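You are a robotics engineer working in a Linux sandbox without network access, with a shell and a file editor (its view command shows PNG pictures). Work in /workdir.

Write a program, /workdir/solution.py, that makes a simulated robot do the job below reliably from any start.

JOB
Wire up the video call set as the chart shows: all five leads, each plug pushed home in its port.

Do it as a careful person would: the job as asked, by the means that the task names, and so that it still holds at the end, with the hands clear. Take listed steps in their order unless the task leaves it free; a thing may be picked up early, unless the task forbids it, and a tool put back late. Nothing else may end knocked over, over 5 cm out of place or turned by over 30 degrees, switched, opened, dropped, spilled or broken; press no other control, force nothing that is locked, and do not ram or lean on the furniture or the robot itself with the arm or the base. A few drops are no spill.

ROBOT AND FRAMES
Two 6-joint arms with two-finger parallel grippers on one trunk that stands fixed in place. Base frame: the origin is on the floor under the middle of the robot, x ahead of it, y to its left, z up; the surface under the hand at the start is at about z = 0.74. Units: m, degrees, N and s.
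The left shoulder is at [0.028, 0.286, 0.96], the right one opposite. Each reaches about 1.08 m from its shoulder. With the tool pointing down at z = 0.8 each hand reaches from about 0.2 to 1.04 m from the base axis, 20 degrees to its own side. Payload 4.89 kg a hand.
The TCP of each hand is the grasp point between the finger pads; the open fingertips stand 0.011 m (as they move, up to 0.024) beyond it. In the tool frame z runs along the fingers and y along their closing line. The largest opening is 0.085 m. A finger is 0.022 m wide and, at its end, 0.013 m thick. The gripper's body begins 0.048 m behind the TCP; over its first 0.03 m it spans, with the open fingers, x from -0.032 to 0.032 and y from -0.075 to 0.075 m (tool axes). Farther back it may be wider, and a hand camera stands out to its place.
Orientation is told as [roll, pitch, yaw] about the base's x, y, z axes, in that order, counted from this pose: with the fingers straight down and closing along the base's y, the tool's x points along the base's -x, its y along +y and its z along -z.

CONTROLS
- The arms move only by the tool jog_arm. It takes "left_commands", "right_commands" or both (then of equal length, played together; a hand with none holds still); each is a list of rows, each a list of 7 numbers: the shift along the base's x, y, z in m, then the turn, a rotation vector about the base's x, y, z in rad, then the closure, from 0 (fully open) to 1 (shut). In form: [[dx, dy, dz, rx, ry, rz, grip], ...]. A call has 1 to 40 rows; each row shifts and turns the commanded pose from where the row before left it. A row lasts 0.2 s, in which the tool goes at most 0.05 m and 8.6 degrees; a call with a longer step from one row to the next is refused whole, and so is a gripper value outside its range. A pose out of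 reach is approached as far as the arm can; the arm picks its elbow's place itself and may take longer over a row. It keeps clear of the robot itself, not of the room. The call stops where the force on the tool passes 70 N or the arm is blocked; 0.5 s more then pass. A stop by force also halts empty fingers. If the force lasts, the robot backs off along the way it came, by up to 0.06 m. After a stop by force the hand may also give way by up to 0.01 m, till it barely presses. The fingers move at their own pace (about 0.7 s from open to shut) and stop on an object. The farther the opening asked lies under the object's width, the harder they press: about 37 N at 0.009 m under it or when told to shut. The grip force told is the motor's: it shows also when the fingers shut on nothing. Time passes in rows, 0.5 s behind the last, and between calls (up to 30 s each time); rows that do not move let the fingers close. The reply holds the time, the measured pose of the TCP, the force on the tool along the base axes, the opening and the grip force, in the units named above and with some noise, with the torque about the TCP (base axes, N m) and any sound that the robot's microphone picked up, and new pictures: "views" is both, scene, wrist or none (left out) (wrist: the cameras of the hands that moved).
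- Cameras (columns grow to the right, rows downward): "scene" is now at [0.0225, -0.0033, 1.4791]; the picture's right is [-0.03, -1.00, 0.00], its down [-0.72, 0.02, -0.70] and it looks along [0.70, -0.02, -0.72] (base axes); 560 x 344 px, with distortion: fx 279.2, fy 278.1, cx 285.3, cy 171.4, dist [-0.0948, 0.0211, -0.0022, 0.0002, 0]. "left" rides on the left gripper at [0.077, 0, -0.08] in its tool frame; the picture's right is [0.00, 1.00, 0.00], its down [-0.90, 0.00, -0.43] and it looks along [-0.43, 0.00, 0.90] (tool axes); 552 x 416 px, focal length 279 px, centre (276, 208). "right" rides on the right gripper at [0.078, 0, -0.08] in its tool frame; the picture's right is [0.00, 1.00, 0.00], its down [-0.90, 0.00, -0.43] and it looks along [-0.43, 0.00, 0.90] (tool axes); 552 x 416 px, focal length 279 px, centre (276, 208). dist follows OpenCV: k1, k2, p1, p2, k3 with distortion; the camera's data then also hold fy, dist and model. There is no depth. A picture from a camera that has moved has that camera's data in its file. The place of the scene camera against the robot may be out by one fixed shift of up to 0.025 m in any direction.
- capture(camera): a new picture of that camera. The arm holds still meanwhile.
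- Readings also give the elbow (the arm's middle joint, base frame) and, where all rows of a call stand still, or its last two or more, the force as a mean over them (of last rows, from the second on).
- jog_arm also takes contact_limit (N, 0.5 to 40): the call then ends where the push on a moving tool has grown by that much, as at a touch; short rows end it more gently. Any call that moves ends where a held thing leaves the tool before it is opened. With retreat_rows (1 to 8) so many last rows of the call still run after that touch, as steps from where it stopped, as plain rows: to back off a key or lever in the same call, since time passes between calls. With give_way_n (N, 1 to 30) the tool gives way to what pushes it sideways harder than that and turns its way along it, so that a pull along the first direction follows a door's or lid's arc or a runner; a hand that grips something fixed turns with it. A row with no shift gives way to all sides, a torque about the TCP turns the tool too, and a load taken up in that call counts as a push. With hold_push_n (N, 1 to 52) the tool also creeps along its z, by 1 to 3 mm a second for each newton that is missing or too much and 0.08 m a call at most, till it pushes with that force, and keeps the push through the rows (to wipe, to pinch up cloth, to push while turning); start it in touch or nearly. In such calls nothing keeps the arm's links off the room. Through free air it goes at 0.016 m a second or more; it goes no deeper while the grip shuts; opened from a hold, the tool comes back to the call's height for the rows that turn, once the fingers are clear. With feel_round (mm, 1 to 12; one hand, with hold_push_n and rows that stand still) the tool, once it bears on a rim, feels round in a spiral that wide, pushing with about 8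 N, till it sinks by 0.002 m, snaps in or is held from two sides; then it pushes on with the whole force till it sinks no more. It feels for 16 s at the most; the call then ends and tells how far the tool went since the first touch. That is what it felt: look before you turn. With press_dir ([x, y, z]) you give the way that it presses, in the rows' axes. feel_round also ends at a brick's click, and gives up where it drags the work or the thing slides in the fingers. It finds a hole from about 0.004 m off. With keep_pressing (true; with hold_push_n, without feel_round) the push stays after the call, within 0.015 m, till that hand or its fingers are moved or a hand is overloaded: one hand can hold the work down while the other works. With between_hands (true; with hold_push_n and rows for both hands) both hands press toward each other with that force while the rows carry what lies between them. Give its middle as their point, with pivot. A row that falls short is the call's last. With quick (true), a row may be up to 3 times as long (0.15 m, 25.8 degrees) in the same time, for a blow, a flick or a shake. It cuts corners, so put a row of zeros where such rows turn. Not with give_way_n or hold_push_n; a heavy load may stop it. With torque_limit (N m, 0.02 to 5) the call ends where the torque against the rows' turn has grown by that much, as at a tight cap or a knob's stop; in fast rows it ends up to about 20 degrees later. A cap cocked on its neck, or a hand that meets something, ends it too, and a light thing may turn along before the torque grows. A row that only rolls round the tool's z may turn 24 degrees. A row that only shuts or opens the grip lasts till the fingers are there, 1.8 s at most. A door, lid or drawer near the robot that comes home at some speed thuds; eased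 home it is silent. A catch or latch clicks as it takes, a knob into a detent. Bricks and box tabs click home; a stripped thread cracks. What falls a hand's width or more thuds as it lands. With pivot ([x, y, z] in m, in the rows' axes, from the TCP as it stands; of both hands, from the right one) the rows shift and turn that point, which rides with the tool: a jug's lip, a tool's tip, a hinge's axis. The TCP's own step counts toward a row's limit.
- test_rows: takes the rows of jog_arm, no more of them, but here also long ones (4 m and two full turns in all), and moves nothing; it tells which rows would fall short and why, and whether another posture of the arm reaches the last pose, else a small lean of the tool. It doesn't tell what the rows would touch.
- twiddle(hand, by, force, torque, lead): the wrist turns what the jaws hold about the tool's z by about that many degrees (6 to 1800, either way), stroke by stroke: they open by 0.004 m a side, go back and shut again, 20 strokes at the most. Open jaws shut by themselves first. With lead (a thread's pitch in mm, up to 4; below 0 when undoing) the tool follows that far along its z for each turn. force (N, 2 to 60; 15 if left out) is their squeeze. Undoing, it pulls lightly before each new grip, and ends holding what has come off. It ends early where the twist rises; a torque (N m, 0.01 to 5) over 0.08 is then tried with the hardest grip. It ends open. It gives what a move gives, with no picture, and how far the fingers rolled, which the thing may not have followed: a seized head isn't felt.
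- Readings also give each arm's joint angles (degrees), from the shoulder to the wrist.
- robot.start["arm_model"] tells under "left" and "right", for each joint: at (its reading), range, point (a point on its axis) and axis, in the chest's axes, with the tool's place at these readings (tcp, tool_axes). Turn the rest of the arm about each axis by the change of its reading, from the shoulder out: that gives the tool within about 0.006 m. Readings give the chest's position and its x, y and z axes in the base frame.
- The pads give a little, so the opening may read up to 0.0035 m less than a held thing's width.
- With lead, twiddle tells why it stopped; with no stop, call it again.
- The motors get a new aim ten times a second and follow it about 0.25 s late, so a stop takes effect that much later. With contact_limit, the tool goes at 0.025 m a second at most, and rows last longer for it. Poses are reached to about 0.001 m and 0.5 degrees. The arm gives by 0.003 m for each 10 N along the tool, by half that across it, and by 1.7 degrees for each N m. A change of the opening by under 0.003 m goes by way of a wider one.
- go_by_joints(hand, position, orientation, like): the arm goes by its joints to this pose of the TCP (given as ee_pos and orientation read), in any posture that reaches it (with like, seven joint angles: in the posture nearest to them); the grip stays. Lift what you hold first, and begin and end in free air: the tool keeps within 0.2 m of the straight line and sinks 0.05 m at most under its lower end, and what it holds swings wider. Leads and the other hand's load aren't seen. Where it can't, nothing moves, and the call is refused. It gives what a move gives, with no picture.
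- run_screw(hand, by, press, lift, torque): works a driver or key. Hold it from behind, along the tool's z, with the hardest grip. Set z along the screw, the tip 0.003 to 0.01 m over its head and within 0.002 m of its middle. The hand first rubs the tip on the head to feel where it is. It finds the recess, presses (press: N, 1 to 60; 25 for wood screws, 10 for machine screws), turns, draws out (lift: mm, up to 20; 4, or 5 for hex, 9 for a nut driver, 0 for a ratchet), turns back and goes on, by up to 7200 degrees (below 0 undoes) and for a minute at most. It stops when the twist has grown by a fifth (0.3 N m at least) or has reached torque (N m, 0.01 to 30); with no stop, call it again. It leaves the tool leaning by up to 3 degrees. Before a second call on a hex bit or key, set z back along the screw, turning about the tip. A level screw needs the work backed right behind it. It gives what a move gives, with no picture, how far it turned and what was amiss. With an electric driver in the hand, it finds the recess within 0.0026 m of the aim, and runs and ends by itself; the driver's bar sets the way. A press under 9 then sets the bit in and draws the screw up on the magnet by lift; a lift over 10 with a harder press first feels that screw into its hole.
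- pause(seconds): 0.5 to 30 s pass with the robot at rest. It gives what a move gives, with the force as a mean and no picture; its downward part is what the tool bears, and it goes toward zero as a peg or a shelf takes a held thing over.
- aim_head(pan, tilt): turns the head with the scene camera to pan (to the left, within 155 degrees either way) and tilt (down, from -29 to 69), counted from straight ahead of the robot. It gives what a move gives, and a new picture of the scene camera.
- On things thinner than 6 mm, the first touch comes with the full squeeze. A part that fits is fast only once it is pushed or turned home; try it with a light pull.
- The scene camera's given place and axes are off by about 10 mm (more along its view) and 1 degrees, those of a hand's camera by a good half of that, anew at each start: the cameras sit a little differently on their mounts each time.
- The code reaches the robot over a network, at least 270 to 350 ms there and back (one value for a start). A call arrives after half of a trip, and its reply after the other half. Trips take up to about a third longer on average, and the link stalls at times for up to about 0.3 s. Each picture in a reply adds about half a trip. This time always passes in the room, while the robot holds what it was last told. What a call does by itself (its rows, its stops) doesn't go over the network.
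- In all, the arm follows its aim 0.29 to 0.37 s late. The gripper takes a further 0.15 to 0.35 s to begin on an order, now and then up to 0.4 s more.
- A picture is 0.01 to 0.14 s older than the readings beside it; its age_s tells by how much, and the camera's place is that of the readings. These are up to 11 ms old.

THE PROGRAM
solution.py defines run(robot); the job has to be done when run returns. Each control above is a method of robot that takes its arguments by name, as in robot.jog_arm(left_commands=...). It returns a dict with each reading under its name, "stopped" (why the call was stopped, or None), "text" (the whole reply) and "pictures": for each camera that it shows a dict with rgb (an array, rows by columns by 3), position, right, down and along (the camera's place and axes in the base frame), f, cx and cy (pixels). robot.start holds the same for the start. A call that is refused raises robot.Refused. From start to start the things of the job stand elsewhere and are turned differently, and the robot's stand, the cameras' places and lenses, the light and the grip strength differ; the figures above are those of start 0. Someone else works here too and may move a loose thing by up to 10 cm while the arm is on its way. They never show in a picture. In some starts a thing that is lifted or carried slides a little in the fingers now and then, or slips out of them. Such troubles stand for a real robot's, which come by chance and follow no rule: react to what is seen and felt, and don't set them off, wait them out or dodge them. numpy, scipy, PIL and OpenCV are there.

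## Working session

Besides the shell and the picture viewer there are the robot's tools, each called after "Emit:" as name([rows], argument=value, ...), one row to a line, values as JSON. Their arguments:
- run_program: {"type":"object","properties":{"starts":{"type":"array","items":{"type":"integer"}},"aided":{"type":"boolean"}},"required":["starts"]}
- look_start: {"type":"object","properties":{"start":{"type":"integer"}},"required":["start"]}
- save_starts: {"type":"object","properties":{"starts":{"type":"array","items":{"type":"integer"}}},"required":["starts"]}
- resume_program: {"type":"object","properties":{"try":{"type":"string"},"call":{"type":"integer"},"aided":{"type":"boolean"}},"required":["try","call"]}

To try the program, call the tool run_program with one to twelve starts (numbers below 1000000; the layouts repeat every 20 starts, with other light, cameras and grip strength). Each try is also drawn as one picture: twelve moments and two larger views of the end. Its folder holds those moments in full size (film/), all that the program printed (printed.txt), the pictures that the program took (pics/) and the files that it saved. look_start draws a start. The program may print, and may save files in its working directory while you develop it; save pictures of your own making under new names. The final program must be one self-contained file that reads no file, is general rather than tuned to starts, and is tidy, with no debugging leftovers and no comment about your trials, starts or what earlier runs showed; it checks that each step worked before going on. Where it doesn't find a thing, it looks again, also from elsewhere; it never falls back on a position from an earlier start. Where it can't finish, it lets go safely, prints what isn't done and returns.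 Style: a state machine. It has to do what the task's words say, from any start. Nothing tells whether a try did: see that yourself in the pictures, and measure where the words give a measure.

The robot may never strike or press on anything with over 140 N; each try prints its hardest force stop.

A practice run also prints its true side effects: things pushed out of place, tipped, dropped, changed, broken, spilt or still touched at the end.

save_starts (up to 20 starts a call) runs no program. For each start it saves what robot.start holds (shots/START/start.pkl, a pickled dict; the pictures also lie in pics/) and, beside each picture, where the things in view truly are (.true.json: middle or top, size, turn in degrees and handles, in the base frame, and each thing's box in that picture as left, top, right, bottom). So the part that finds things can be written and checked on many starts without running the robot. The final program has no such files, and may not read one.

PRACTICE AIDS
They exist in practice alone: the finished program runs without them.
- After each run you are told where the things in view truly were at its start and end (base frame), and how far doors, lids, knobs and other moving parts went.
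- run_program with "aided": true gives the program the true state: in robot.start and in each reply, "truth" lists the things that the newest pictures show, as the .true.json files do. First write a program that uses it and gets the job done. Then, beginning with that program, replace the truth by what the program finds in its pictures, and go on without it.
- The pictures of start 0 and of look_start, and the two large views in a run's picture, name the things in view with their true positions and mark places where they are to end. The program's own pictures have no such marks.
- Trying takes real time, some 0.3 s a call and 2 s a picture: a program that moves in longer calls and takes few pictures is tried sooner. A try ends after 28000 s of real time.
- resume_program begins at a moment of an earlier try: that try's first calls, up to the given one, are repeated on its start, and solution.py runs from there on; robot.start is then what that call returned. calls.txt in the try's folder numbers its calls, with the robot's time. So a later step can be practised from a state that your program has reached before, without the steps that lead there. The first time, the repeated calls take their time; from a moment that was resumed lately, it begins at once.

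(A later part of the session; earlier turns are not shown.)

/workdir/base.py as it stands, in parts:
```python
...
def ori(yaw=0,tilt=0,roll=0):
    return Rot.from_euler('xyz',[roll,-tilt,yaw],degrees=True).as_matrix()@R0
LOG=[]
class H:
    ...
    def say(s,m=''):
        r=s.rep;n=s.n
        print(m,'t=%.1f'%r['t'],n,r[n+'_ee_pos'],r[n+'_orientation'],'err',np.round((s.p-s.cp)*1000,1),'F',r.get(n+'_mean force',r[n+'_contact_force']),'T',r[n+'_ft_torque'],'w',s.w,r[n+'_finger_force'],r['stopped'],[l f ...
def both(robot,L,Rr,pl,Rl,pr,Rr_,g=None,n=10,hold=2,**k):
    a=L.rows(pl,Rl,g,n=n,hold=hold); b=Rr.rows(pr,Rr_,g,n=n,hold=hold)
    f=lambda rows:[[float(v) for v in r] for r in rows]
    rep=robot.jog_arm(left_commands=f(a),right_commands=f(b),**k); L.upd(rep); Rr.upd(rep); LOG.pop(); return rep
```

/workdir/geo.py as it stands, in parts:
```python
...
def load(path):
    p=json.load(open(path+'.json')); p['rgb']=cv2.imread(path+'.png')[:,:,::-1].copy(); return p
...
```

View /workdir/v/a.png

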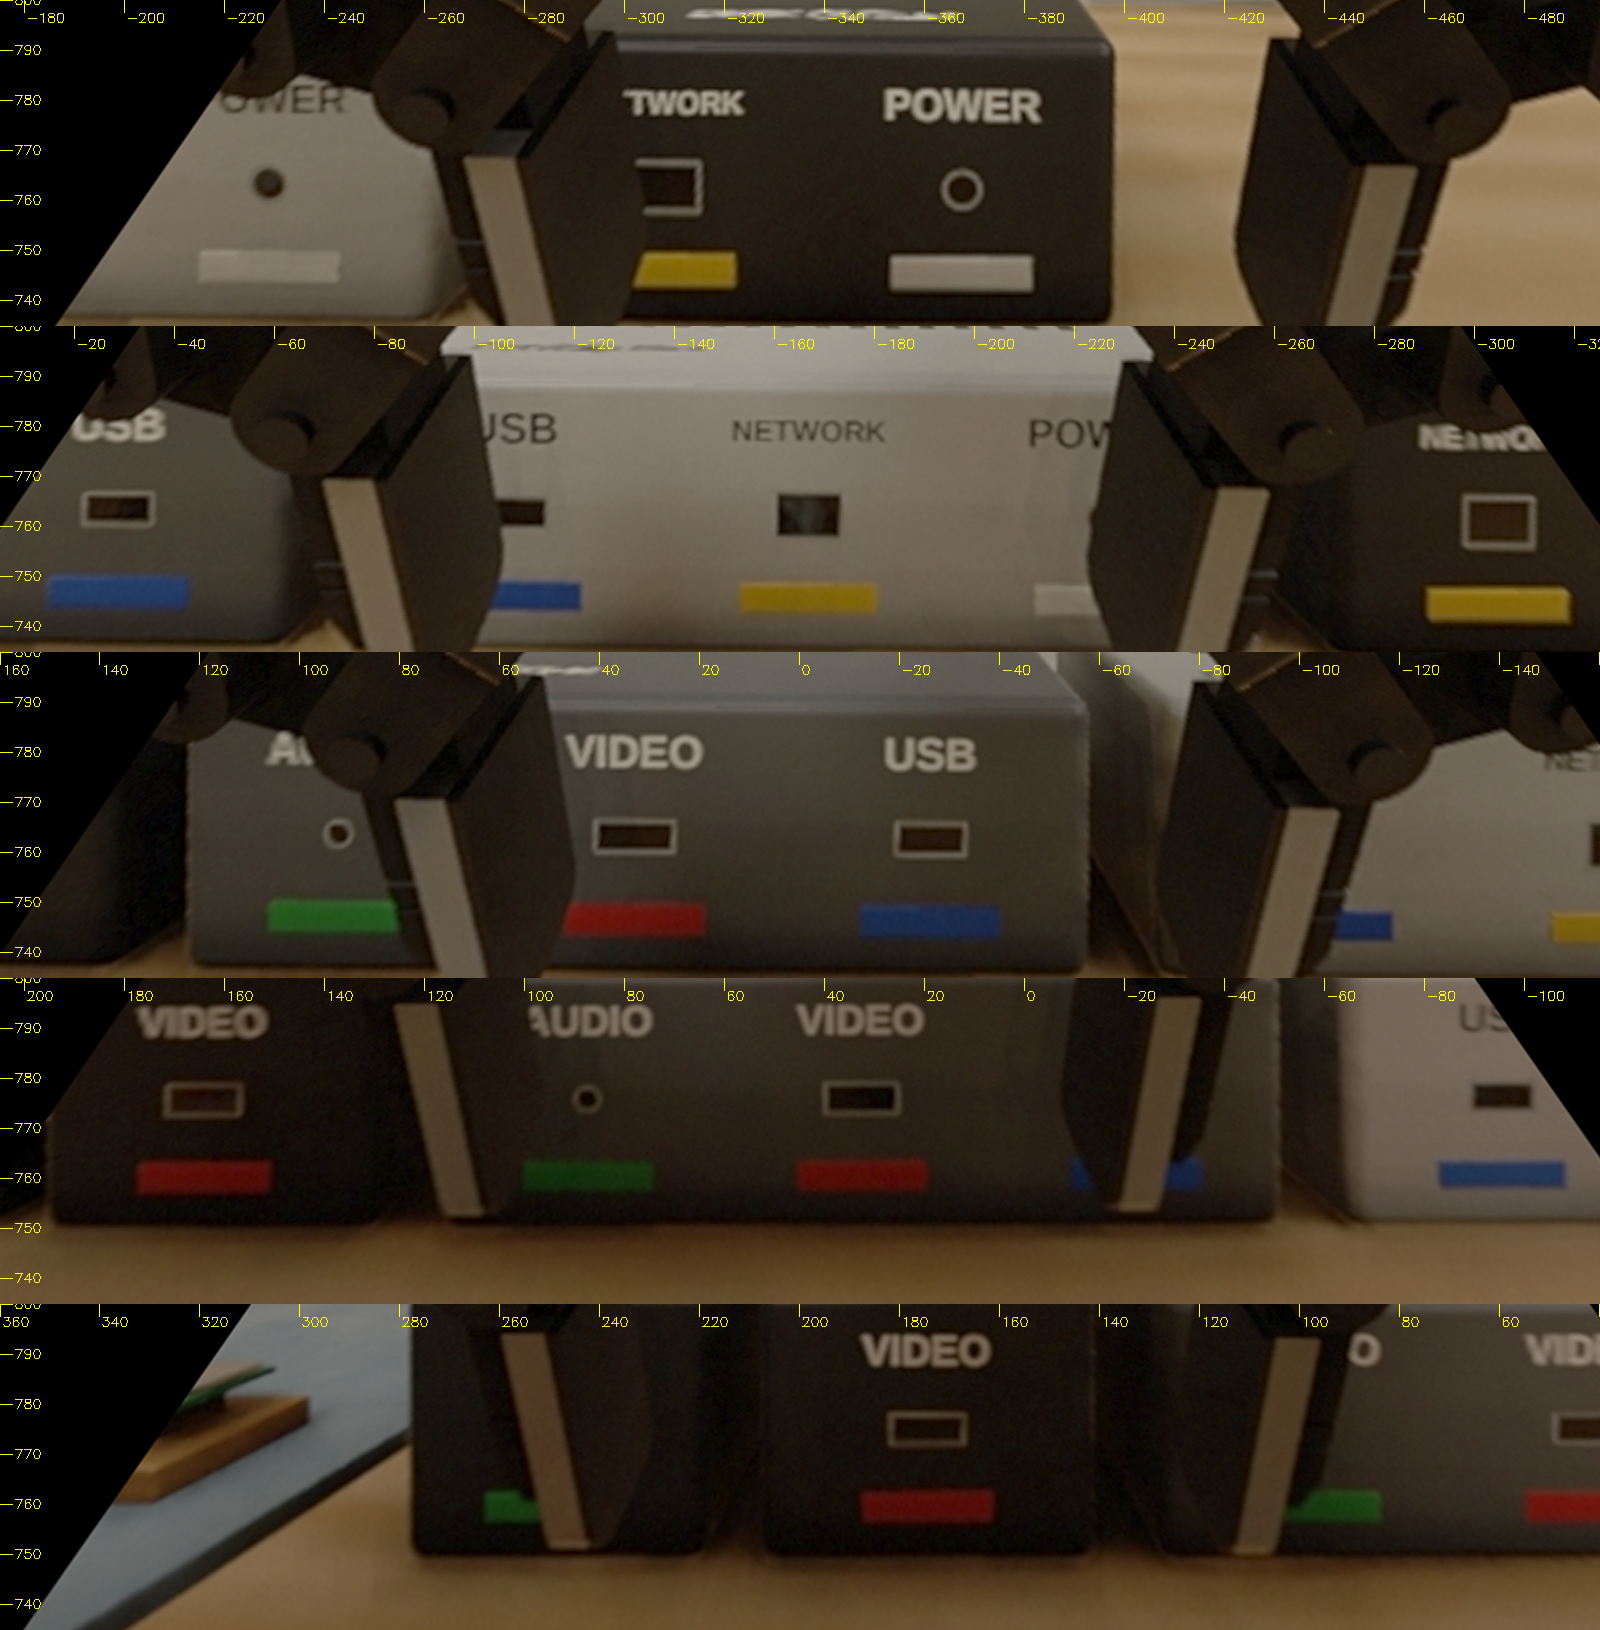

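```bash
cd /workdir; mkdir -p src; cat > src/a_head.py <<'E'
"""Wires up the video call set: five leads, ten plugs, each pushed home in the port of its colour."""
import cv2
import numpy as np
from scipy import ndimage
from scipy.optimize import least_squares
from scipy.spatial.transform import Rotation

MM = 0.001
UP = np.array([0.0, 0.0, 1.0])
TOOL_DOWN = np.diag([-1.0, 1.0, -1.0])
TABLE_Z = 0.74

# The chart's ports from left to right: colour, and nominal place along the row of boxes.
PORTS = [("green", 0.308), ("red", 0.236), ("green", 0.153), ("red", 0.094), ("blue", 0.035),
         ("blue", -0.047), ("yellow", -0.106), ("white", -0.165), ("yellow", -0.248), ("white", -0.307)]
PORT_HEIGHT = 0.026
STRIP_HEIGHT = 0.010
STRIP_SIZE = (0.028, 0.006)
HOLE_SIZE = {"green": (0.0040, 0.0040), "red": (0.0145, 0.0050), "blue": (0.0125, 0.0050),
             "yellow": (0.0122, 0.0085), "white": (0.0060, 0.0060)}
ROUND = ("green", "white")
RIM_WIDTH = 0.0011
WOOD = np.array([137.0, 107.0, 72.0], np.float32)


def turn(axis, degrees):
    return Rotation.from_euler(axis, degrees, degrees=True).as_matrix()


def tool_axes(yaw, tilt, roll=0.0):
    """Tool orientation with the fingers leaning forward by tilt, heading along yaw."""
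    return turn("z", yaw) @ turn("x", roll) @ turn("y", -tilt) @ TOOL_DOWN


def ramp(value, low, high):
    return np.clip((value - low) / (high - low), 0.0, 1.0)

E
cat > src/b_view.py <<'E'

# ---------------------------------------------------------------- pictures

class Camera:
    """A hand camera: the error of its mount and the colour balance that makes the table's wood neutral."""

    def __init__(self):
        self.error = np.zeros(6)
        self.gain = None

    def balance(self, rgb):
        hsv = cv2.cvtColor(np.ascontiguousarray(rgb), cv2.COLOR_RGB2HSV)
        wood = (hsv[..., 0] > 7) & (hsv[..., 0] < 24) & (hsv[..., 1] > 75) & (hsv[..., 1] < 170) & (hsv[..., 2] > 60)
        if self.gain is None and wood.mean() < 0.05:
            return rgb.astype(np.float32)
        if wood.mean() >= 0.05:
            self.gain = WOOD / np.median(rgb[wood], axis=0).astype(np.float32)
        return rgb.astype(np.float32) * self.gain


class View:
    """One picture of a hand camera, with its geometry."""

    def __init__(self, camera, picture):
        self.camera = camera
        self.rgb = camera.balance(picture["rgb"])
        self.told_position = np.array(picture["position"], float)
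        axes = np.array([picture["right"], picture["down"], picture["along"]], float).T
        self.told_axes = Rotation.from_matrix(axes).as_matrix()
        self.focal = float(picture["f"])
        self.centre = np.array([picture["cx"], picture["cy"]], float) - 0.5
        self.maps = {}

    def pose(self, error=None):
        error = self.camera.error if error is None else error
        return (self.told_position + self.told_axes @ error[:3],
                self.told_axes @ cv2.Rodrigues(np.array(error[3:6]))[0])

    def project(self, points, error=None):
        position, axes = self.pose(error)
        local = (points - position) @ axes
        return local[..., :2] / np.maximum(local[..., 2:], 1e-3) * self.focal + self.centre

    def inside(self, pixels, margin=2):
        height, width = self.rgb.shape[:2]
        return ((pixels[..., 0] > margin) & (pixels[..., 0] < width - 1 - margin)
                & (pixels[..., 1] > margin) & (pixels[..., 1] < height - 1 - margin))

    def sample(self, image, points):
        """The image's values at a grid of points of the room."""
        pixels = np.clip(self.project(points), -100, 2000).astype(np.float32)
        return cv2.remap(image, pixels[..., 0], pixels[..., 1], cv2.INTER_LINEAR)

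    def colour(self, name):
        """How much each pixel looks like that lead's colour, from 0 to 1."""
        if name not in self.maps:
            r, g, b = cv2.split(cv2.GaussianBlur(self.rgb, (0, 0), 0.6))
            if name == "red":
                score = ramp((r - np.maximum(g, b)) / (r + 15), 0.33, 0.52)
            elif name == "green":
                score = ramp((g - np.maximum(r, b)) / (g + 15), 0.06, 0.28)
            elif name == "blue":
                score = ramp((b - r) / (b + 15), 0.15, 0.45) * ramp((b - g) / (b + 15), 0.05, 0.2)
            elif name == "yellow":
                score = ramp((g - b) / (g + 15), 0.42, 0.66) * ramp(g / (r + 1), 0.6, 0.7) * ramp(r / (g + 1), 0.9, 1.05)
            else:
                score = ramp(b / (r + 1), 0.64, 0.78) * ramp(b, 65, 95) * ramp(r / (b + 1), 0.8, 0.95)
            self.maps[name] = score.astype(np.float32)
        return self.maps[name]

E
cat > src/c_row.py <<'E'

# ---------------------------------------------------------------- the row of boxes

class Row:
    """The boxes' front plane and the ports in it. Its frame: x into the boxes, y to the left, z up."""

    def __init__(self, x, y, yaw):
        self.values = np.r_[x, y, yaw, TABLE_Z, np.zeros(len(PORTS))]

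    @property
    def yaw(self):
        return self.values[2]

    @property
    def table(self):
        return self.values[3]

    @property
    def axes(self):
        return turn("z", self.yaw)

    def to_base(self, points):
        return np.asarray(points, float) @ self.axes.T + [self.values[0], self.values[1], self.table]

    def from_base(self, points):
        return (np.asarray(points, float) - [self.values[0], self.values[1], self.table]) @ self.axes

    def places(self):
        return np.array([place for _, place in PORTS]) + self.values[4:]

    def port(self, index):
        return self.to_base([0.0, self.places()[index], PORT_HEIGHT])

    def face_grid(self, index, height, half_width, half_height, step):
        across = np.arange(-round(half_width / step), round(half_width / step) + 1) * step
        upward = np.arange(-round(half_height / step), round(half_height / step) + 1) * step
        y, z = np.meshgrid(across, upward)
        return y, z, self.to_base(np.stack([0 * y, y + self.places()[index], z + height], -1))


def find_row(views):
    """Finds the line of coloured strips that matches the chart; returns the row and the number of strips seen."""
    step = 3 * MM
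    xs, ys = np.arange(0.35, 1.15, step), np.arange(-0.8, 0.8, step)
    x, y = np.meshgrid(xs, ys, indexing="ij")
    grid = np.stack([x, y, np.full_like(x, TABLE_Z + STRIP_HEIGHT)], -1)
    maps = {}
    for name in ("green", "red", "blue", "yellow"):
        seen = [cv2.blur(view.sample(view.colour(name), grid), (7, 1)) for view in views]
        peaks = ndimage.maximum_filter(np.minimum(np.max(seen, axis=0) * 2, 1.0), (7, 5))
        maps[name] = cv2.GaussianBlur(peaks, (0, 0), 1.5)
    best = (-1.0, None)
    for yaw in np.arange(-24, 25, 1.5):
        total = 0
        for name, place in PORTS:
            if name in maps:
                shift = np.array([-np.sin(np.radians(yaw)), np.cos(np.radians(yaw))]) * place / step
                total = total + cv2.warpAffine(maps[name], np.float32([[1, 0, -shift[1]], [0, 1, -shift[0]]]), x.shape[::-1])
        i, j = np.unravel_index(np.argmax(total), total.shape)
        if total[i, j] > best[0]:
            best = (float(total[i, j]), Row(xs[i], ys[j], yaw))
    return best[1], best[0]


def soft_shape(y, z, size, blur, is_round=False):
    """A blurred rectangle or disc."""
    if is_round:
        return ramp(size[0] / 2 - np.hypot(y, z), -blur, blur)
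    return ramp(size[0] / 2 - abs(y), -blur, blur) * ramp(size[1] / 2 - abs(z), -blur, blur)


def peak(score):
    """Place (row, column) of the highest score to a fraction of a cell, or None if it is on the border."""
    i, j = np.unravel_index(np.argmax(score), score.shape)
    if not (0 < i < score.shape[0] - 1 and 0 < j < score.shape[1] - 1):
        return None
    shift = [0.5 * (a - c) / min(a - 2 * b + c, -1e-9) for a, b, c in (score[i - 1:i + 2, j], score[i, j - 1:j + 2])]
    return np.array([i, j]) + shift


def find_mark(view, row, index, is_hole, reach):
    """The pixel of a port's hole or of its coloured strip, sought within reach of where it is expected."""
    name = PORTS[index][0]
    size = HOLE_SIZE[name] if is_hole else STRIP_SIZE
    height = PORT_HEIGHT if is_hole else STRIP_HEIGHT
    rough = reach > 5 * MM
    step = (0.6 if rough else 0.25) * MM
    half = np.array(size) / 2 + 2.6 * MM
    y, z, middle = row.face_grid(index, height, half[0], half[1], step)
    if not view.inside(view.project(middle)).all():
        return None
    pixel = np.linalg.norm(middle[0, 0] - view.pose()[0]) / view.focal
    inner = soft_shape(y, z, size, pixel, is_hole and name in ROUND)
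    _, _, grid = row.face_grid(index, height, half[0] + reach, half[1] + reach, step)
    if rough:
        image = view.sample(view.colour(name), grid)
        score = 1 - cv2.matchTemplate(image, inner.astype(np.float32), cv2.TM_SQDIFF) / inner.sum()
        needed = 0.3
    else:
        shapes = [inner]
        if is_hole:
            shapes.append(soft_shape(y, z, np.array(size) + 2 * RIM_WIDTH, pixel, name in ROUND))
        basis = np.linalg.qr(np.stack([np.ones_like(y), y, z] + shapes, -1).reshape(y.size, -1))[0]
        basis = basis.T.reshape(-1, *y.shape).astype(np.float32)
        explained, spread = 0, 1e-3
        for image in cv2.split(view.sample(view.rgb, grid)):
            image = image - image.mean()
            parts = [cv2.matchTemplate(image, part, cv2.TM_CCORR) ** 2 for part in basis]
            explained = explained + sum(parts[3:])
            spread = spread + cv2.matchTemplate(image * image, np.ones(y.shape, np.float32), cv2.TM_CCORR) - sum(parts[:3])
        score = explained / (spread + 6.0 * y.size)
        needed = 0.62 if is_hole else 0.8
    place = peak(score)
    if place is None or score.max() < needed:
        return None
    up, across = (place - (np.array(score.shape) - 1) / 2) * step
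    return view.project(row.to_base([0.0, row.places()[index] + across, height + up]))


def adjust(row, views, reach):
    """Fits the row and the cameras' mount errors to the marks in the views; returns the marks that agree."""
    rough = reach > 5 * MM
    cameras = list(dict.fromkeys(view.camera for view in views))
    sightings = []
    for view in views:
        marks = [(index, is_hole, find_mark(view, row, index, is_hole, reach))
                 for index in range(len(PORTS)) for is_hole in ((False,) if rough else (False, True))
                 if not (rough and PORTS[index][0] == "white")]
        marks = [mark for mark in marks if mark[2] is not None]
        if marks:
            sightings.append((view, *map(np.array, zip(*marks))))
    if not sightings:
        return []
    count = len(row.values)
    prior = np.r_[row.values[:3], TABLE_Z, np.zeros(len(PORTS) + 6 * len(cameras))]
    spread = np.r_[0.05, 0.05, 5.0, 3 * MM, np.full(len(PORTS), 1.5 * MM),
                   np.tile([6 * MM] * 3 + [0.012] * 3, len(cameras))]
    noise = 1.0 if rough else 0.25

    def misses(values):
        row.values = values[:count]
        places = row.places()
        for view, index, is_hole, pixels in sightings:
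            points = row.to_base(np.c_[0.0 * index, places[index], np.where(is_hole, PORT_HEIGHT, STRIP_HEIGHT)])
            at = count + 6 * cameras.index(view.camera)
            yield view.project(points, values[at:at + 6]) - pixels

    def residuals(values):
        return np.r_[np.concatenate(list(misses(values))).ravel() / noise, (values - prior) / spread]

    values = np.r_[row.values, np.concatenate([camera.error for camera in cameras])]
    for loss in ("soft_l1", "cauchy"):
        values = least_squares(residuals, values, x_scale=spread, loss=loss, f_scale=2.0, max_nfev=25).x
    for number, camera in enumerate(cameras):
        camera.error = values[count + 6 * number:count + 6 * number + 6]
    return [(view, int(i), bool(h), miss)
            for (view, index, is_hole, _), part in zip(sightings, list(misses(values)))
            for i, h, miss in zip(index, is_hole, part) if np.linalg.norm(miss) < 4 * noise]

E
cat src/a_head.py src/b_view.py src/c_row.py > lib.py
python3 - <<'E'
from lib import *
import pickle,time
np.set_printoptions(precision=4,suppress=True,linewidth=200)
for s in [0, 2, 3, 6, 8, 11, 12, 16, 17, 18]:
    log=pickle.load(open(f'runs/003_start{s}/log.pkl','rb'))
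    vs=[View(Camera(),log[-1]['pictures'][c]) for c in ('left','right')]
    t=time.time(); row,n=find_row(vs); t1=time.time(); v0=row.values[:3].copy()
    g=adjust(row,vs,0.025)
    print(s,v0,round(n,1),row.values[:4],len(g),np.std([x[3] for x in g],axis=0),round(t1-t,2),round(time.time()-t1,2))
E
```

```text
0 [ 0.878 -0.065  0.   ] 6.8 [ 0.8686 -0.0622 -0.2141  0.74  ] 13 [0.5101 0.9108] 1.28 0.22
2 [0.674 0.04  1.5  ] 7.9 [0.6675 0.0364 0.9111 0.7418] 11 [0.3465 0.8051] 1.04 0.15
3 [0.818 0.085 0.   ] 7.8 [0.811  0.0849 0.4543 0.7411] 13 [0.5183 0.7249] 0.22 0.11
6 [ 0.77 -0.11  0.  ] 8.0 [ 0.7619 -0.1121  0.1207  0.7408] 12 [0.245  0.5967] 0.22 0.17
8 [ 0.818 -0.071  0.   ] 7.0 [ 0.8069 -0.0645  0.7715  0.7409] 13 [0.3888 0.9719] 0.31 0.16
11 [ 0.674 -0.11   0.   ] 7.4 [ 0.667  -0.1101  0.3262  0.7419] 11 [0.3716 0.7969] 0.3 0.19
12 [ 0.719  0.088 -3.   ] 7.8 [ 0.7191  0.083  -0.1239  0.7396] 11 [0.6038 0.4535] 0.28 0.15
16 [ 0.764 -0.02   0.   ] 7.8 [ 0.7631 -0.0114  0.8351  0.7405] 13 [0.5004 0.7895] 0.31 0.16
17 [0.713 0.04  1.5  ] 7.0 [0.7115 0.0379 0.9053 0.7405] 11 [0.4803 0.6518] 0.2 0.14
18 [ 0.815 -0.062  0.   ] 7.7 [ 0.8075 -0.0633  1.1685  0.7418] 14 [0.575 0.694] 0.35 0.16
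```

```bash
cd /workdir; cat lib.py base.py > solution.py; cat >> solution.py <<'E'
def run(robot):
    L=H(robot,'left'); Rr=H(robot,'right'); cams={'left':Camera(),'right':Camera()}
    rep=both(robot,L,Rr,[0.55,0.18,1.0],ori(0,22),[0.55,-0.22,1.0],ori(0,22),g=1,views='wrist')
    vs=[View(cams[c],rep['pictures'][c]) for c in cams]
    row,n=find_row(vs); adjust(row,vs,0.025)
    for yaw,tilt,back,up,side in [(0,5,0.10,0.12,0),(30,20,0.11,0.10,-0.03),(0,20,0.08,0.06,0),(-30,20,0.11,0.10,0.03),(0,40,0.08,0.10,0.03),(0,20,0.08,0.06,0.07),(0,20,0.08,0.06,-0.07)]:
        pl=row.to_base([-back,0.17+side,up]); pr=row.to_base([-back,-0.175+side,up]); R=tool_axes(row.yaw+yaw,tilt)
        rep=both(robot,L,Rr,pl,R,pr,R,g=0,views='wrist'); L.say(); Rr.say()
    pickle.dump(LOG,open('log.pkl','wb'))
E
```

```text
(no output)
```

Emit:
run_program(starts=[0,11,8])

```text
start 0: the program ran to its end; ended at 33 s after 8 calls; force stops 0; side effects: none; picture: runs/004_start0/film.png
truly, at the start (base frame, m): green lead middle [0.584, 0.083, 0.742]; green plug middle [0.715, 0.106, 0.745], turned -93.0 degrees; green plug middle [0.713, 0.032, 0.745], turned -103.0 degrees; red lead middle [0.645, 0.259, 0.742]; red plug middle [0.774, 0.23, 0.745], turned -116.0 degrees; red plug middle [0.748, 0.176, 0.745], turned -116.0 degrees; blue lead middle [0.659, 0.049, 0.743]; blue plug middle [0.787, 0.072, 0.745], turned -89.0 degrees; blue plug middle [0.79, 0.012, 0.745], turned -95.0 degrees; yellow lead middle [0.574, -0.235, 0.743]; yellow plug middle [0.703, -0.19, 0.746], turned -84.0 degrees; yellow plug middle [0.705, -0.25, 0.746], turned -78.0 degrees; white lead middle [0.679, -0.209, 0.742]; white plug middle [0.802, -0.165, 0.746], turned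 -84.0 degrees; white plug middle [0.812, -0.224, 0.746], turned -83.0 degrees; orange drive middle [0.61, -0.54, 0.748], turned -87.0 degrees
truly, at the end (base frame, m): green lead middle [0.584, 0.083, 0.742]; green plug middle [0.715, 0.106, 0.745], turned -93.0 degrees; green plug middle [0.713, 0.032, 0.745], turned -103.0 degrees; red lead middle [0.645, 0.259, 0.742]; red plug middle [0.774, 0.23, 0.745], turned -116.0 degrees; red plug middle [0.748, 0.176, 0.745], turned -116.0 degrees; blue lead middle [0.659, 0.049, 0.743]; blue plug middle [0.787, 0.072, 0.745], turned -89.0 degrees; blue plug middle [0.79, 0.012, 0.745], turned -95.0 degrees; yellow lead middle [0.574, -0.235, 0.743]; yellow plug middle [0.703, -0.19, 0.746], turned -84.0 degrees; yellow plug middle [0.705, -0.25, 0.746], turned -78.0 degrees; white lead middle [0.679, -0.209, 0.742]; white plug middle [0.802, -0.165, 0.746], turned -84.0 degrees; white plug middle [0.812, -0.224, 0.746], turned -83.0 degrees; blue drive middle [0.76, -0.54, 0.748], turned -94.0 degrees
 t=9.6 left [0.7669, 0.1071, 0.8599] [0.0, -4.8, 0.2] err [-0.3 -1.4 -0.4] F [0.62, -0.17, -0.04] T [0.04, 0.02, 0.03] w 0.0851 0.0 None []
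 t=9.6 right [0.7676, -0.2374, 0.8588] [-0.1, -4.9, 0.2] err [-1.3 -0.9 -1.5] F [0.64, 0.15, -0.08] T [-0.02, 0.0, -0.02] w 0.0853 0.0 None []
 t=13.5 left [0.7578, 0.0775, 0.8399] [-0.1, -19.9, 30.3] err [ 0.5 -0.9 -0.4] F [0.38, -0.24, 0.01] T [0.0, -0.02, -0.02] w 0.0851 0.0 None []
 t=13.5 right [0.7582, -0.267, 0.8398] [0.1, -20.1, 30.4] err [-0.8 -0.4 -0.5] F [-0.03, 0.15, 0.08] T [0.01, -0.01, 0.03] w 0.0853 0.0 None []
 t=17.3 left [0.7863, 0.1086, 0.7997] [0.2, -19.8, 0.2] err [-0.9  0.  -0.6] F [0.09, -0.01, 0.29] T [0.0, 0.04, 0.0] w 0.0851 0.0 None []
 t=17.3 right [0.7899, -0.2372, 0.7999] [0.3, -20.0, 0.4] err [ 1.  -0.8 -0.4] F [0.2, 0.07, -0.25] T [-0.02, 0.0, 0.04] w 0.0853 0.0 None []
 t=21.2 left [0.7576, 0.1384, 0.8401] [0.3, -19.8, -29.6] err [ 0.6 -0.  -0.2] F [0.14, 0.15, -0.08] T [-0.01, 0.0, 0.01] w 0.0851 0.1 None []
 t=21.2 right [0.7595, -0.2071, 0.841] [0.1, -20.0, -29.5] err [ 0.8 -0.5  0.7] F [-0.01, -0.08, -0.16] T [-0.01, -0.06, 0.0] w 0.0853 0.1 None []
 t=25.1 left [0.7876, 0.1387, 0.8402] [0.1, -39.9, 0.4] err [ 0.6  0.1 -0.1] F [0.24, 0.2, 0.35] T [-0.03, -0.04, 0.01] w 0.0851 0.0 None []
 t=25.1 right [0.7869, -0.2075, 0.8404] [0.1, -40.1, 0.2] err [-1.8 -1.1  0.1] F [0.04, 0.19, -0.12] T [-0.01, -0.02, 0.02] w 0.0853 0.2 None []
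 t=28.9 left [0.7874, 0.1782, 0.8002] [0.1, -19.8, 0.3] err [ 0.6 -0.4 -0.1] F [0.01, -0.18, 0.01] T [0.03, -0.04, 0.01] w 0.0851 0.1 None []
 t=28.9 right [0.7882, -0.1671, 0.7988] [0.1, -19.7, 0.0] err [-0.3 -0.7 -1.5] F [-0.03, -0.24, -0.04] T [-0.01, -0.02, 0.03] w 0.0853 0.0 None []
 t=32.8 left [0.7896, 0.0377, 0.8006] [0.1, -19.8, 0.3] err [ 2.1 -0.9  0.3] F [-0.4, -0.18, -0.33] T [0.0, 0.0, -0.02] w 0.0851 0.0 None []
 t=32.8 right [0.7887, -0.3073, 0.7995] [0.1, -19.8, 0.0] err [-0.5 -0.9 -0.8] F [-0.32, -0.15, -0.19] T [0.02, -0.03, 0.01] w 0.0853 0.1 None []

start 11: the program ran to its end; ended at 31 s after 8 calls; force stops 0; side effects: none; picture: runs/004_start11/film.png
truly, at the start (base frame, m): green lead middle [0.376, -0.019, 0.761]; green plug middle [0.505, 0.03, 0.745], turned 117.0 degrees; green plug middle [0.491, -0.073, 0.745], turned 39.0 degrees; red lead middle [0.486, 0.203, 0.742]; red plug middle [0.614, 0.166, 0.745], turned -119.0 degrees; red plug middle [0.584, 0.114, 0.745], turned -119.0 degrees; blue lead middle [0.498, -0.176, 0.742]; blue plug middle [0.614, -0.112, 0.745], turned -76.0 degrees; blue plug middle [0.631, -0.17, 0.745], turned -74.0 degrees; yellow lead middle [0.42, -0.407, 0.742]; yellow plug middle [0.553, -0.387, 0.746], turned -94.0 degrees; yellow plug middle [0.548, -0.446, 0.746], turned -94.0 degrees; white lead middle [0.406, -0.102, 0.743]; white plug middle [0.538, -0.098, 0.746], turned -100.0 degrees; white plug middle [0.527, -0.157, 0.747], turned -104.0 degrees; power supply middle [0.47, 0.35, 0.781], turned 0.0 degrees
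truly, at the end (base frame, m): green lead middle [0.376, -0.019, 0.761]; green plug middle [0.505, 0.03, 0.745], turned 117.0 degrees; green plug middle [0.491, -0.073, 0.745], turned 39.0 degrees; red lead middle [0.486, 0.203, 0.742]; red plug middle [0.614, 0.166, 0.745], turned -119.0 degrees; red plug middle [0.584, 0.114, 0.745], turned -119.0 degrees; blue lead middle [0.498, -0.176, 0.742]; blue plug middle [0.614, -0.112, 0.745], turned -76.0 degrees; blue plug middle [0.631, -0.17, 0.745], turned -74.0 degrees; yellow lead middle [0.42, -0.407, 0.742]; yellow plug middle [0.553, -0.387, 0.746], turned -94.0 degrees; yellow plug middle [0.548, -0.446, 0.746], turned -94.0 degrees; white lead middle [0.406, -0.102, 0.743]; white plug middle [0.538, -0.098, 0.746], turned -100.0 degrees; white plug middle [0.527, -0.157, 0.747], turned -104.0 degrees; blue drive middle [0.56, -0.59, 0.748], turned -94.0 degrees
 t=8.6 left [0.565, 0.0598, 0.8621] [0.2, -5.0, 0.2] err [-1.1  0.4  0.2] F [0.35, -0.25, 0.12] T [0.0, 0.02, 0.0] w 0.0852 0.1 None []
 t=8.6 right [0.5672, -0.2868, 0.8615] [0.2, -5.3, 0.2] err [-0.8 -1.2 -0.4] F [0.0, 0.04, 0.08] T [0.03, 0.01, -0.04] w 0.0851 0.0 None []
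 t=12.2 left [0.5556, 0.03, 0.8422] [-0.1, -19.9, 30.1] err [-0.7  0.7  0.3] F [-0.12, -0.04, 0.26] T [-0.01, 0.01, -0.01] w 0.0852 0.0 None []
 t=12.2 right [0.5576, -0.3155, 0.8414] [-0.2, -20.0, 30.4] err [-0.6  0.2 -0.5] F [0.29, -0.14, 0.03] T [0.02, 0.08, -0.03] w 0.0851 0.1 None []
 t=15.8 left [0.5854, 0.0584, 0.8001] [0.1, -19.9, 0.1] err [-0.7 -1.1 -1.8] F [0.15, -0.31, -0.17] T [0.02, -0.06, 0.02] w 0.0852 0.0 None []
 t=15.8 right [0.5888, -0.2864, 0.8022] [0.2, -19.8, 0.4] err [ 0.8 -0.9  0.3] F [0.15, 0.18, -0.14] T [-0.03, 0.02, 0.0] w 0.0851 0.0 None []
 t=19.6 left [0.5566, 0.0891, 0.8418] [0.2, -20.0, -29.9] err [ 0.7 -0.2 -0.1] F [0.02, 0.03, 0.01] T [-0.01, 0.0, 0.0] w 0.0852 0.1 None []
 t=19.6 right [0.5582, -0.2561, 0.8415] [0.4, -19.8, -29.6] err [ 0.3 -0.4 -0.4] F [-0.06, -0.03, 0.08] T [-0.02, 0.04, 0.01] w 0.0851 0.0 None []
 t=23.2 left [0.5853, 0.0892, 0.841] [-0.2, -39.6, 0.1] err [-0.6 -0.3 -0.9] F [0.06, -0.05, 0.01] T [0.01, 0.01, 0.0] w 0.0852 0.2 None []
 t=23.2 right [0.5874, -0.2564, 0.842] [0.2, -40.0, 0.3] err [-0.5 -0.9  0.1] F [0.19, 0.05, 0.55] T [0.01, 0.0, 0.02] w 0.0851 0.0 None []
 t=26.9 left [0.5866, 0.129, 0.8021] [0.2, -19.7, 0.4] err [ 0.9 -0.5  0.2] F [-0.07, 0.43, -0.4] T [0.03, 0.03, 0.01] w 0.0852 0.0 None []
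 t=26.9 right [0.5868, -0.2156, 0.8022] [0.2, -19.8, 0.1] err [-0.8 -0.1  0.3] F [-0.39, -0.25, -0.17] T [0.01, 0.02, 0.02] w 0.0851 0.0 None []
 t=30.5 left [0.5872, -0.0115, 0.801] [0.2, -19.7, 0.4] err [ 0.7 -1.  -0.9] F [0.06, -0.72, -0.04] T [0.0, -0.01, -0.01] w 0.0852 0.1 None []
 t=30.5 right [0.5909, -0.3571, 0.8016] [0.3, -19.8, 0.1] err [ 2.5 -1.6 -0.3] F [-0.15, -0.38, -0.09] T [-0.05, -0.01, -0.01] w 0.0851 0.1 None []

start 8: the program ran to its end; ended at 32 s after 8 calls; force stops 0; side effects: none; picture: runs/004_start8/film.png
truly, at the start (base frame, m): green lead middle [0.563, -0.01, 0.743]; green plug middle [0.667, 0.077, 0.745], turned -63.0 degrees; green plug middle [0.693, 0.022, 0.745], turned -62.0 degrees; red lead middle [0.623, 0.116, 0.742]; red plug middle [0.722, 0.204, 0.745], turned -62.0 degrees; red plug middle [0.75, 0.151, 0.745], turned -62.0 degrees; blue lead middle [0.585, -0.081, 0.743]; blue plug middle [0.714, -0.05, 0.745], turned -87.0 degrees; blue plug middle [0.715, -0.107, 0.745], turned -90.0 degrees; yellow lead middle [0.655, -0.44, 0.742]; yellow plug middle [0.751, -0.345, 0.746], turned -58.0 degrees; yellow plug middle [0.782, -0.396, 0.746], turned -58.0 degrees; white lead middle [0.635, -0.213, 0.742]; white plug middle [0.764, -0.183, 0.746], turned -90.0 degrees; white plug middle [0.764, -0.243, 0.746], turned -90.0 degrees; power supply middle [0.62, 0.4, 0.781], turned 0.0 degrees
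truly, at the end (base frame, m): green lead middle [0.563, -0.01, 0.743]; green plug middle [0.667, 0.077, 0.745], turned -63.0 degrees; green plug middle [0.693, 0.022, 0.745], turned -62.0 degrees; red lead middle [0.623, 0.116, 0.742]; red plug middle [0.722, 0.204, 0.745], turned -62.0 degrees; red plug middle [0.75, 0.151, 0.745], turned -62.0 degrees; blue lead middle [0.585, -0.081, 0.743]; blue plug middle [0.714, -0.05, 0.745], turned -87.0 degrees; blue plug middle [0.715, -0.107, 0.745], turned -90.0 degrees; yellow lead middle [0.655, -0.44, 0.742]; yellow plug middle [0.751, -0.345, 0.746], turned -58.0 degrees; yellow plug middle [0.782, -0.396, 0.746], turned -58.0 degrees; white lead middle [0.635, -0.213, 0.742]; white plug middle [0.764, -0.183, 0.746], turned -90.0 degrees; white plug middle [0.764, -0.243, 0.746], turned -90.0 degrees; blue drive middle [0.71, -0.54, 0.748], turned -94.0 degrees
 t=9.2 left [0.7082, 0.1056, 0.8603] [0.1, -5.1, 0.1] err [ 1.4 -0.6 -0.4] F [0.44, -0.05, -0.38] T [-0.03, 0.0, 0.05] w 0.0851 0.1 None []
 t=9.2 right [0.7077, -0.2389, 0.8602] [0.1, -4.8, 0.1] err [-0.2 -0.1 -0.5] F [0.54, -0.05, -0.3] T [0.0, -0.02, -0.01] w 0.085 0.0 None []
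 t=12.9 left [0.6985, 0.0767, 0.8406] [-0.2, -19.8, 30.2] err [ 1.6  0.6 -0.1] F [-0.12, 0.18, -0.23] T [0.0, -0.04, 0.03] w 0.0851 0.0 None []
 t=12.9 right [0.6972, -0.2694, 0.8413] [0.3, -19.9, 30.0] err [-0.8 -0.6  0.6] F [-0.21, -0.01, -0.08] T [-0.01, 0.01, -0.01] w 0.085 0.0 None []
 t=16.6 left [0.7273, 0.1057, 0.8005] [0.3, -19.7, 0.3] err [ 0.5 -0.5 -0.2] F [-0.08, -0.05, -0.01] T [-0.01, -0.01, -0.04] w 0.0851 0.0 None []
 t=16.6 right [0.7279, -0.2388, 0.7997] [0.4, -19.9, 0.2] err [ 0. -0. -1.] F [0.3, -0.02, 0.08] T [-0.01, -0.02, 0.02] w 0.085 0.0 None []
 t=20.3 left [0.6987, 0.1384, 0.8406] [0.3, -19.8, -29.9] err [ 2.   2.3 -0.1] F [0.24, 0.02, 0.35] T [-0.02, 0.03, -0.01] w 0.0851 0.0 None []
 t=20.3 right [0.698, -0.2109, 0.8409] [0.1, -20.1, -29.7] err [ 0.2 -2.1  0.2] F [-0.12, 0.08, 0.07] T [-0.02, 0.03, -0.03] w 0.085 0.0 None []
 t=24.1 left [0.7282, 0.1361, 0.842] [0.0, -40.0, 0.4] err [ 1.5 -0.1  1.3] F [0.37, 0.04, 0.27] T [-0.01, 0.01, 0.0] w 0.0851 0.0 None []
 t=24.1 right [0.7284, -0.2085, 0.84] [-0.1, -40.0, 0.4] err [ 0.6  0.3 -0.7] F [0.0, 0.19, 0.37] T [0.02, -0.03, -0.01] w 0.085 0.2 None []
 t=27.8 left [0.7278, 0.1766, 0.8021] [-0.2, -20.0, 0.3] err [1.3 0.4 1.4] F [-0.23, -0.23, -0.21] T [0.02, 0.0, 0.04] w 0.0851 0.0 None []
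 t=27.8 right [0.7275, -0.1714, 0.8008] [-0.2, -20.2, 0.3] err [-0.2 -2.6  0.1] F [-0.21, -0.26, 0.07] T [-0.02, -0.01, -0.02] w 0.085 0.1 None []
 t=31.6 left [0.7289, 0.0368, 0.7987] [-0.2, -20.0, 0.3] err [ 1.9  0.6 -2. ] F [0.11, 0.08, -0.03] T [-0.03, 0.0, 0.0] w 0.0851 0.1 None []
 t=31.6 right [0.7286, -0.3092, 0.7989] [-0.2, -20.2, 0.3] err [ 0.5 -0.4 -1.8] F [0.31, -0.42, 0.12] T [0.0, -0.01, -0.03] w 0.085 0.0 None []
```

```bash
cd /workdir; cat > t_cal.py <<'E'
from lib import *
import pickle,time,sys
np.set_printoptions(precision=2,suppress=True,linewidth=200)
def cal(s,run='004',verbose=True):
    log=[r for r in pickle.load(open(f'runs/{run}_start{s}/log.pkl','rb'))[2:]]
    cams={'left':Camera(),'right':Camera()}
    vs=[View(cams[c],r['pictures'][c]) for r in log for c in cams]
    row,n=find_row(vs[:2]); adjust(row,vs[:2],0.025)
    for reach in (0.022,0.008,0.004,0.002):
        t=time.time(); g=adjust(row,vs,reach)
        if verbose: print(s,reach,row.values[:4]*[1000,1000,1,1000],len(g),np.std([x[3] for x in g],axis=0),round(time.time()-t,2))
    return log,cams,vs,row,g
if __name__=='__main__':
  for s in (0,11,8):
    log,cams,vs,row,g=cal(s)
    print(row.places()*1000); 
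    for c in cams: print(c,cams[c].error[:3]*1000,np.degrees(cams[c].error[3:]))
    # free fit
    def res(v):
        out=[]
        for view,i,h,miss in g:
            P=row.to_base([0,row.places()[i],PORT_HEIGHT if h else STRIP_HEIGHT]); px=view.project(P)-miss
            k=0 if view.camera is cams['left'] else 1
            Q=P+[v[12+i] + (0 if h else v[45]),v[22+i],v[32+i] if h else v[42]]
            q=(view.project(Q,view.camera.error+v[6*k:6*k+6])-view.centre)*(1+v[43+k])+view.centre+v[46:48]*0
            out.append(q-px)
        return np.r_[np.ravel(out),v*[1]*0.1]
    r=least_squares(res,np.zeros(48),x_scale=1e-3); v=r.x
    print(' free rms',np.std(r.fun[:-48]),'cam',v[:3]*1000,np.degrees(v[3:6]),v[6:9]*1000,np.degrees(v[9:12]),'f%',v[43:45]*100,'strip proud',v[45]*1000)
    P=np.array([row.port(i) for i in range(10)])
    print(' x',(P[:,0]+v[12:22])*1000);print(' y',(P[:,1]+v[22:32])*1000);print(' z',(P[:,2]+v[32:42])*1000,(row.table+STRIP_HEIGHT+v[42])*1000)
    print(' n',[(sum(1 for x in g if x[1]==i and x[2]),sum(1 for x in g if x[1]==i and not x[2])) for i in range(10)])
    e=r.fun[:-48].reshape(-1,2)
    print(' per view',[np.round(e[[x[0] is vw for x in g]].mean(0),1).tolist() for vw in vs if any(x[0] is vw for x in g)])
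E
python3 t_cal.py
```

```text
0 0.022 [864.   -60.63   0.19 742.92] 67 [0.9  0.94] 2.58
0 0.008 [863.92 -60.83   0.21 742.12] 67 [1.   1.04] 0.62
0 0.004 [863.23 -61.25   0.23 744.27] 101 [0.46 0.4 ] 12.19
0 0.002 [863.33 -61.46   0.23 744.36] 95 [0.45 0.39] 10.68
[ 319.78  237.05  152.23   92.49   32.21  -46.74 -106.29 -165.79 -245.76 -305.7 ]
left [-3.03 -7.72 -9.02] [-0.04  0.51 -0.18]
right [ 1.27  8.7  -4.08] [ 0.27 -0.78 -0.5 ]
 free rms 0.3663301714807111 cam [-0.3   0.1   1.54] [0.09 0.07 0.02] [-0.06 -0.23  0.66] [ 0.07 -0.03  0.07] f% [-0.71 -0.4 ] strip proud -0.029224566746586786
 x [862.32 862.46 862.94 862.75 863.22 863.14 862.91 863.34 864.08 863.92]
 y [ 258.66  175.59   90.89   31.11  -29.34 -108.3  -167.8  -227.53 -307.6  -367.7 ]
 z [769.98 769.88 769.73 770.27 769.96 770.06 770.33 770.29 770.24 770.  ] 753.8801397384942
 n [(5, 4), (3, 6), (3, 7), (5, 6), (7, 7), (5, 3), (6, 2), (6, 2), (4, 6), (4, 4)]
 per view [[-0.3, 0.0], [-0.1, -0.1], [0.3, 0.3], [0.3, -0.1], [-0.3, 0.2], [0.2, 0.6], [0.6, -0.5], [0.3, -0.8], [-0.1, 0.1], [-0.2, -0.3], [-0.2, 0.3], [0.4, -0.2], [0.2, -0.2], [0.5, -0.3], [-0.1, -0.9]]
11 0.022 [ 666.5  -111.12   -0.09  743.73] 66 [0.7  0.75] 3.46
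11 0.008 [ 666.46 -111.35   -0.1   743.61] 68 [0.93 0.78] 0.82
11 0.004 [ 665.97 -111.42   -0.23  744.63] 102 [0.4 0.4] 12.64
11 0.002 [ 665.94 -111.39   -0.23  744.66] 103 [0.41 0.4 ] 9.4
[ 319.64  237.71  153.77   93.72   33.92  -46.51 -106.66 -166.85 -247.48 -307.53]
left [-0.76  0.23 -4.65] [ 0.02 -0.5   0.19]
right [ 3.75 -1.87 -1.7 ] [ 0.41 -0.26  0.07]
 free rms 0.3440102602023406 cam [ 0.61  0.64 -1.53] [ 0.01 -0.11 -0.02] [-0.41  0.7  -1.93] [ 0.03  0.09 -0.01] f% [0.61 0.76] strip proud 0.07990251037261323
 x [667.21 667.18 666.87 666.72 666.33 665.82 665.73 665.41 665.16 664.75]
 y [ 208.1   126.29   42.4   -17.67  -77.28 -157.97 -218.19 -278.32 -358.85 -418.7 ]
 z [771.4  771.36 771.14 771.49 771.34 771.65 771.42 771.47 771.23 771.61] 755.0937197461773
 n [(3, 4), (4, 7), (4, 4), (5, 6), (6, 5), (5, 5), (5, 5), (8, 6), (5, 7), (4, 5)]
 per view [[-0.1, 0.2], [0.0, 0.1], [-0.2, -0.3], [0.6, 0.2], [0.5, 0.1], [-0.2, -0.3], [-0.2, 0.4], [-0.1, 0.3], [0.1, -0.1], [-0.3, -0.1], [-0.3, 0.1], [0.3, -0.1], [0.0, 0.2], [-0.2, 0.6], [-0.2, -0.8], [0.3, -0.3]]
8 0.022 [814.16 -61.62   0.2  742.79] 63 [1.05 0.99] 1.31
8 0.008 [814.1  -61.63   0.18 742.73] 61 [1.07 0.96] 0.9
8 0.004 [813.18 -61.74   0.37 742.11] 74 [0.32 0.46] 11.81
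8 0.002 [812.98 -62.18   0.33 739.74] 79 [0.34 0.41] 10.07
[ 317.08  236.08  152.71   92.84   33.69  -45.98 -106.14 -166.15 -246.44 -306.57]
left [-0.61 -2.6  22.06] [ 0.02  0.14 -0.17]
right [1.37 0.27 4.62] [-0.13  0.39 -0.28]
 free rms 0.3243526543361629 cam [ 0.31 -0.51 -1.11] [-0.11 -0.14  0.08] [ 0.35 -0.03 -0.5 ] [-0.   -0.02 -0.08] f% [0.82 0.24] strip proud 0.0038881037497247002
 x [810.55 811.5  812.16 811.96 811.95 812.66 813.4  814.07 814.44 814.97]
 y [ 253.69  173.49   90.32   30.58  -28.65 -107.98 -168.11 -228.16 -308.33 -368.53]
 z [765.82 765.65 765.61 765.65 765.87 765.82 765.62 765.7  765.94 765.99] 749.5455469842177
 n [(1, 3), (5, 6), (3, 3), (4, 4), (6, 2), (6, 3), (4, 3), (6, 5), (4, 5), (3, 3)]
 per view [[-0.1, 0.1], [-0.1, 0.2], [0.1, -0.5], [-0.5, -0.3], [0.2, -0.1], [-0.1, -0.1], [0.1, -0.2], [0.2, -0.1], [0.0, -0.4], [0.1, 0.1], [-0.1, 0.5], [-0.0, 0.4]]
```

```bash
cd /workdir; python3 - <<'E'
import re
s=open('src/a_head.py').read()
s=re.sub(r'PORTS = .*?\]\nPORT_HEIGHT = 0.026\nSTRIP_HEIGHT = 0.010','''PORTS = [("green", 0.326), ("red", 0.244), ("green", 0.160), ("red", 0.100), ("blue", 0.040),
         ("blue", -0.040), ("yellow", -0.100), ("white", -0.160), ("yellow", -0.240), ("white", -0.300)]
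PORT_HEIGHT = 0.030
STRIP_HEIGHT = 0.014''',s,flags=re.S)
open('src/a_head.py','w').write(s)
E
cat src/a_head.py src/b_view.py src/c_row.py > lib.py
cat > t2.py <<'E'
from t_cal import *
import matplotlib
E
export OMP_NUM_THREADS=1; python3 t_cal.py | grep -v "per view"; python3 -c "import matplotlib" ; python3 -c "
import pickle,numpy as np
from lib import *
from scipy.spatial.transform import Rotation as Rot
np.set_printoptions(precision=2,suppress=True,linewidth=200)
log=pickle.load(open('runs/004_start0/log.pkl','rb'))
for r in log[2:]:
    p=r['pictures']['left']; R=Rot.from_euler('xyz',r['left_orientation'],degrees=True).as_matrix()@TOOL_DOWN
    A=np.array([p['right'],p['down'],p['along']]).T
    print((p['position']-r['left_ee_pos'])@R*1000, Rot.from_matrix(R.T@A).as_euler('xyz',degrees=True),p['age_s'])
"
```

```text
0 0.022 [863.88 -67.52   0.23 739.47] 65 [0.87 1.03] 1.1
0 0.008 [863.9  -67.53   0.19 739.15] 66 [0.95 0.97] 0.69
0 0.004 [863.28 -68.     0.23 740.25] 101 [0.46 0.4 ] 10.53
0 0.002 [863.34 -68.52   0.22 740.19] 97 [0.46 0.4 ] 8.79
[ 326.73  243.99  159.14   99.32   39.01  -40.06 -100.42 -159.31 -239.24 -299.19]
left [-3.04 -7.91 -9.01] [-0.05  0.47 -0.16]
right [ 0.73  8.48 -4.25] [ 0.26 -0.77 -0.49]
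 free rms 0.3694557090767646 cam [-0.31 -0.11  1.97] [ 0.11  0.07 -0.  ] [-0.38 -0.45  0.71] [ 0.08 -0.02  0.05] f% [-0.88 -0.45] strip proud 0.0006229418934677243
 x [862.16 862.39 862.86 862.69 863.19 863.07 863.2  863.57 863.83 863.41]
 y [ 258.47  175.5    90.72   30.83  -29.67 -108.9  -169.5  -228.54 -308.43 -368.29]
 z [769.51 769.41 769.28 769.85 769.51 769.67 769.79 769.79 769.95 769.98] 753.4210318328197
 n [(4, 4), (3, 6), (3, 7), (5, 6), (7, 8), (5, 3), (4, 2), (6, 5), (4, 7), (4, 4)]
11 0.022 [ 666.45 -118.23   -0.09  739.95] 67 [0.82 0.78] 1.33
11 0.008 [ 666.49 -118.31   -0.11  739.86] 67 [0.91 0.76] 0.55
11 0.004 [ 665.94 -118.03   -0.24  740.65] 102 [0.4 0.4] 9.65
11 0.002 [ 665.91 -118.01   -0.23  740.68] 102 [0.41 0.39] 8.55
[ 326.27  244.34  160.39  100.34   40.52  -39.9  -100.06 -160.25 -240.86 -300.9 ]
left [-0.76  0.24 -4.68] [ 0.03 -0.5   0.18]
right [ 3.74 -1.85 -1.71] [ 0.41 -0.26  0.06]
 free rms 0.3437494640101846 cam [ 0.62  0.54 -1.38] [-0.   -0.11 -0.02] [-0.42  0.68 -1.87] [ 0.03  0.09 -0.01] f% [0.57 0.74] strip proud 0.07795547290623117
 x [667.19 667.15 666.85 666.69 666.39 665.82 665.72 665.4  665.16 664.74]
 y [ 208.12  126.32   42.43  -17.63  -77.28 -157.98 -218.2  -278.33 -358.86 -418.7 ]
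 z [771.38 771.33 771.09 771.44 771.27 771.63 771.4  771.46 771.21 771.59] 755.0813118390483
 n [(3, 4), (4, 7), (4, 4), (5, 6), (6, 4), (5, 5), (5, 5), (8, 6), (5, 7), (4, 5)]
8 0.022 [814.14 -69.13   0.17 740.12] 61 [1.1  0.94] 1.21
8 0.008 [813.98 -68.69   0.2  739.98] 62 [1.14 0.84] 0.88
8 0.004 [813.21 -68.54   0.37 738.09] 74 [0.32 0.47] 13.12
8 0.002 [813.04 -68.97   0.33 735.77] 79 [0.34 0.41] 8.07
[ 324.03  242.97  159.59   99.68   40.51  -39.18  -99.36 -159.38 -239.65 -299.78]
left [-0.54 -2.59 21.98] [ 0.02  0.14 -0.17]
right [1.34 0.29 4.59] [-0.13  0.39 -0.28]
 free rms 0.32442533674813134 cam [ 0.22 -0.51 -1.03] [-0.11 -0.14  0.08] [ 0.38 -0.05 -0.47] [-0.   -0.02 -0.08] f% [0.82 0.24] strip proud 0.004009953793995788
 x [810.55 811.5  812.17 811.96 811.95 812.66 813.4  814.07 814.44 814.97]
 y [ 253.69  173.48   90.32   30.58  -28.65 -107.98 -168.11 -228.16 -308.33 -368.53]
 z [765.81 765.65 765.61 765.65 765.87 765.82 765.62 765.7  765.94 765.99] 749.5477024074349
 n [(1, 3), (5, 6), (3, 3), (4, 4), (6, 2), (6, 3), (4, 3), (6, 5), (4, 5), (3, 3)]
[ 78.    -2.14 -80.88] [-25.45   0.09  89.97] 0.032
[ 78.22  -0.9  -79.52] [-25.49  -0.12  89.87] 0.054
[ 78.79   0.79 -80.53] [-25.54  -0.16  89.96] 0.034
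[ 77.23  -2.07 -80.74] [-25.5   -0.02  89.97] 0.029
[ 78.06  -2.28 -80.51] [-25.58  -0.14  89.98] 0.045
[ 77.96  -0.78 -81.22] [-25.59  -0.1   90.15] 0.028
[ 78.04  -2.03 -79.97] [-25.57  -0.01  89.99] 0.04
[ 79.44  -2.12 -81.11] [-25.45  -0.    90.05] 0.043Traceback (most recent call last):
  File "<string>", line 1, in <module>
    import matplotlib
ModuleNotFoundError: No module named 'matplotlib'
```

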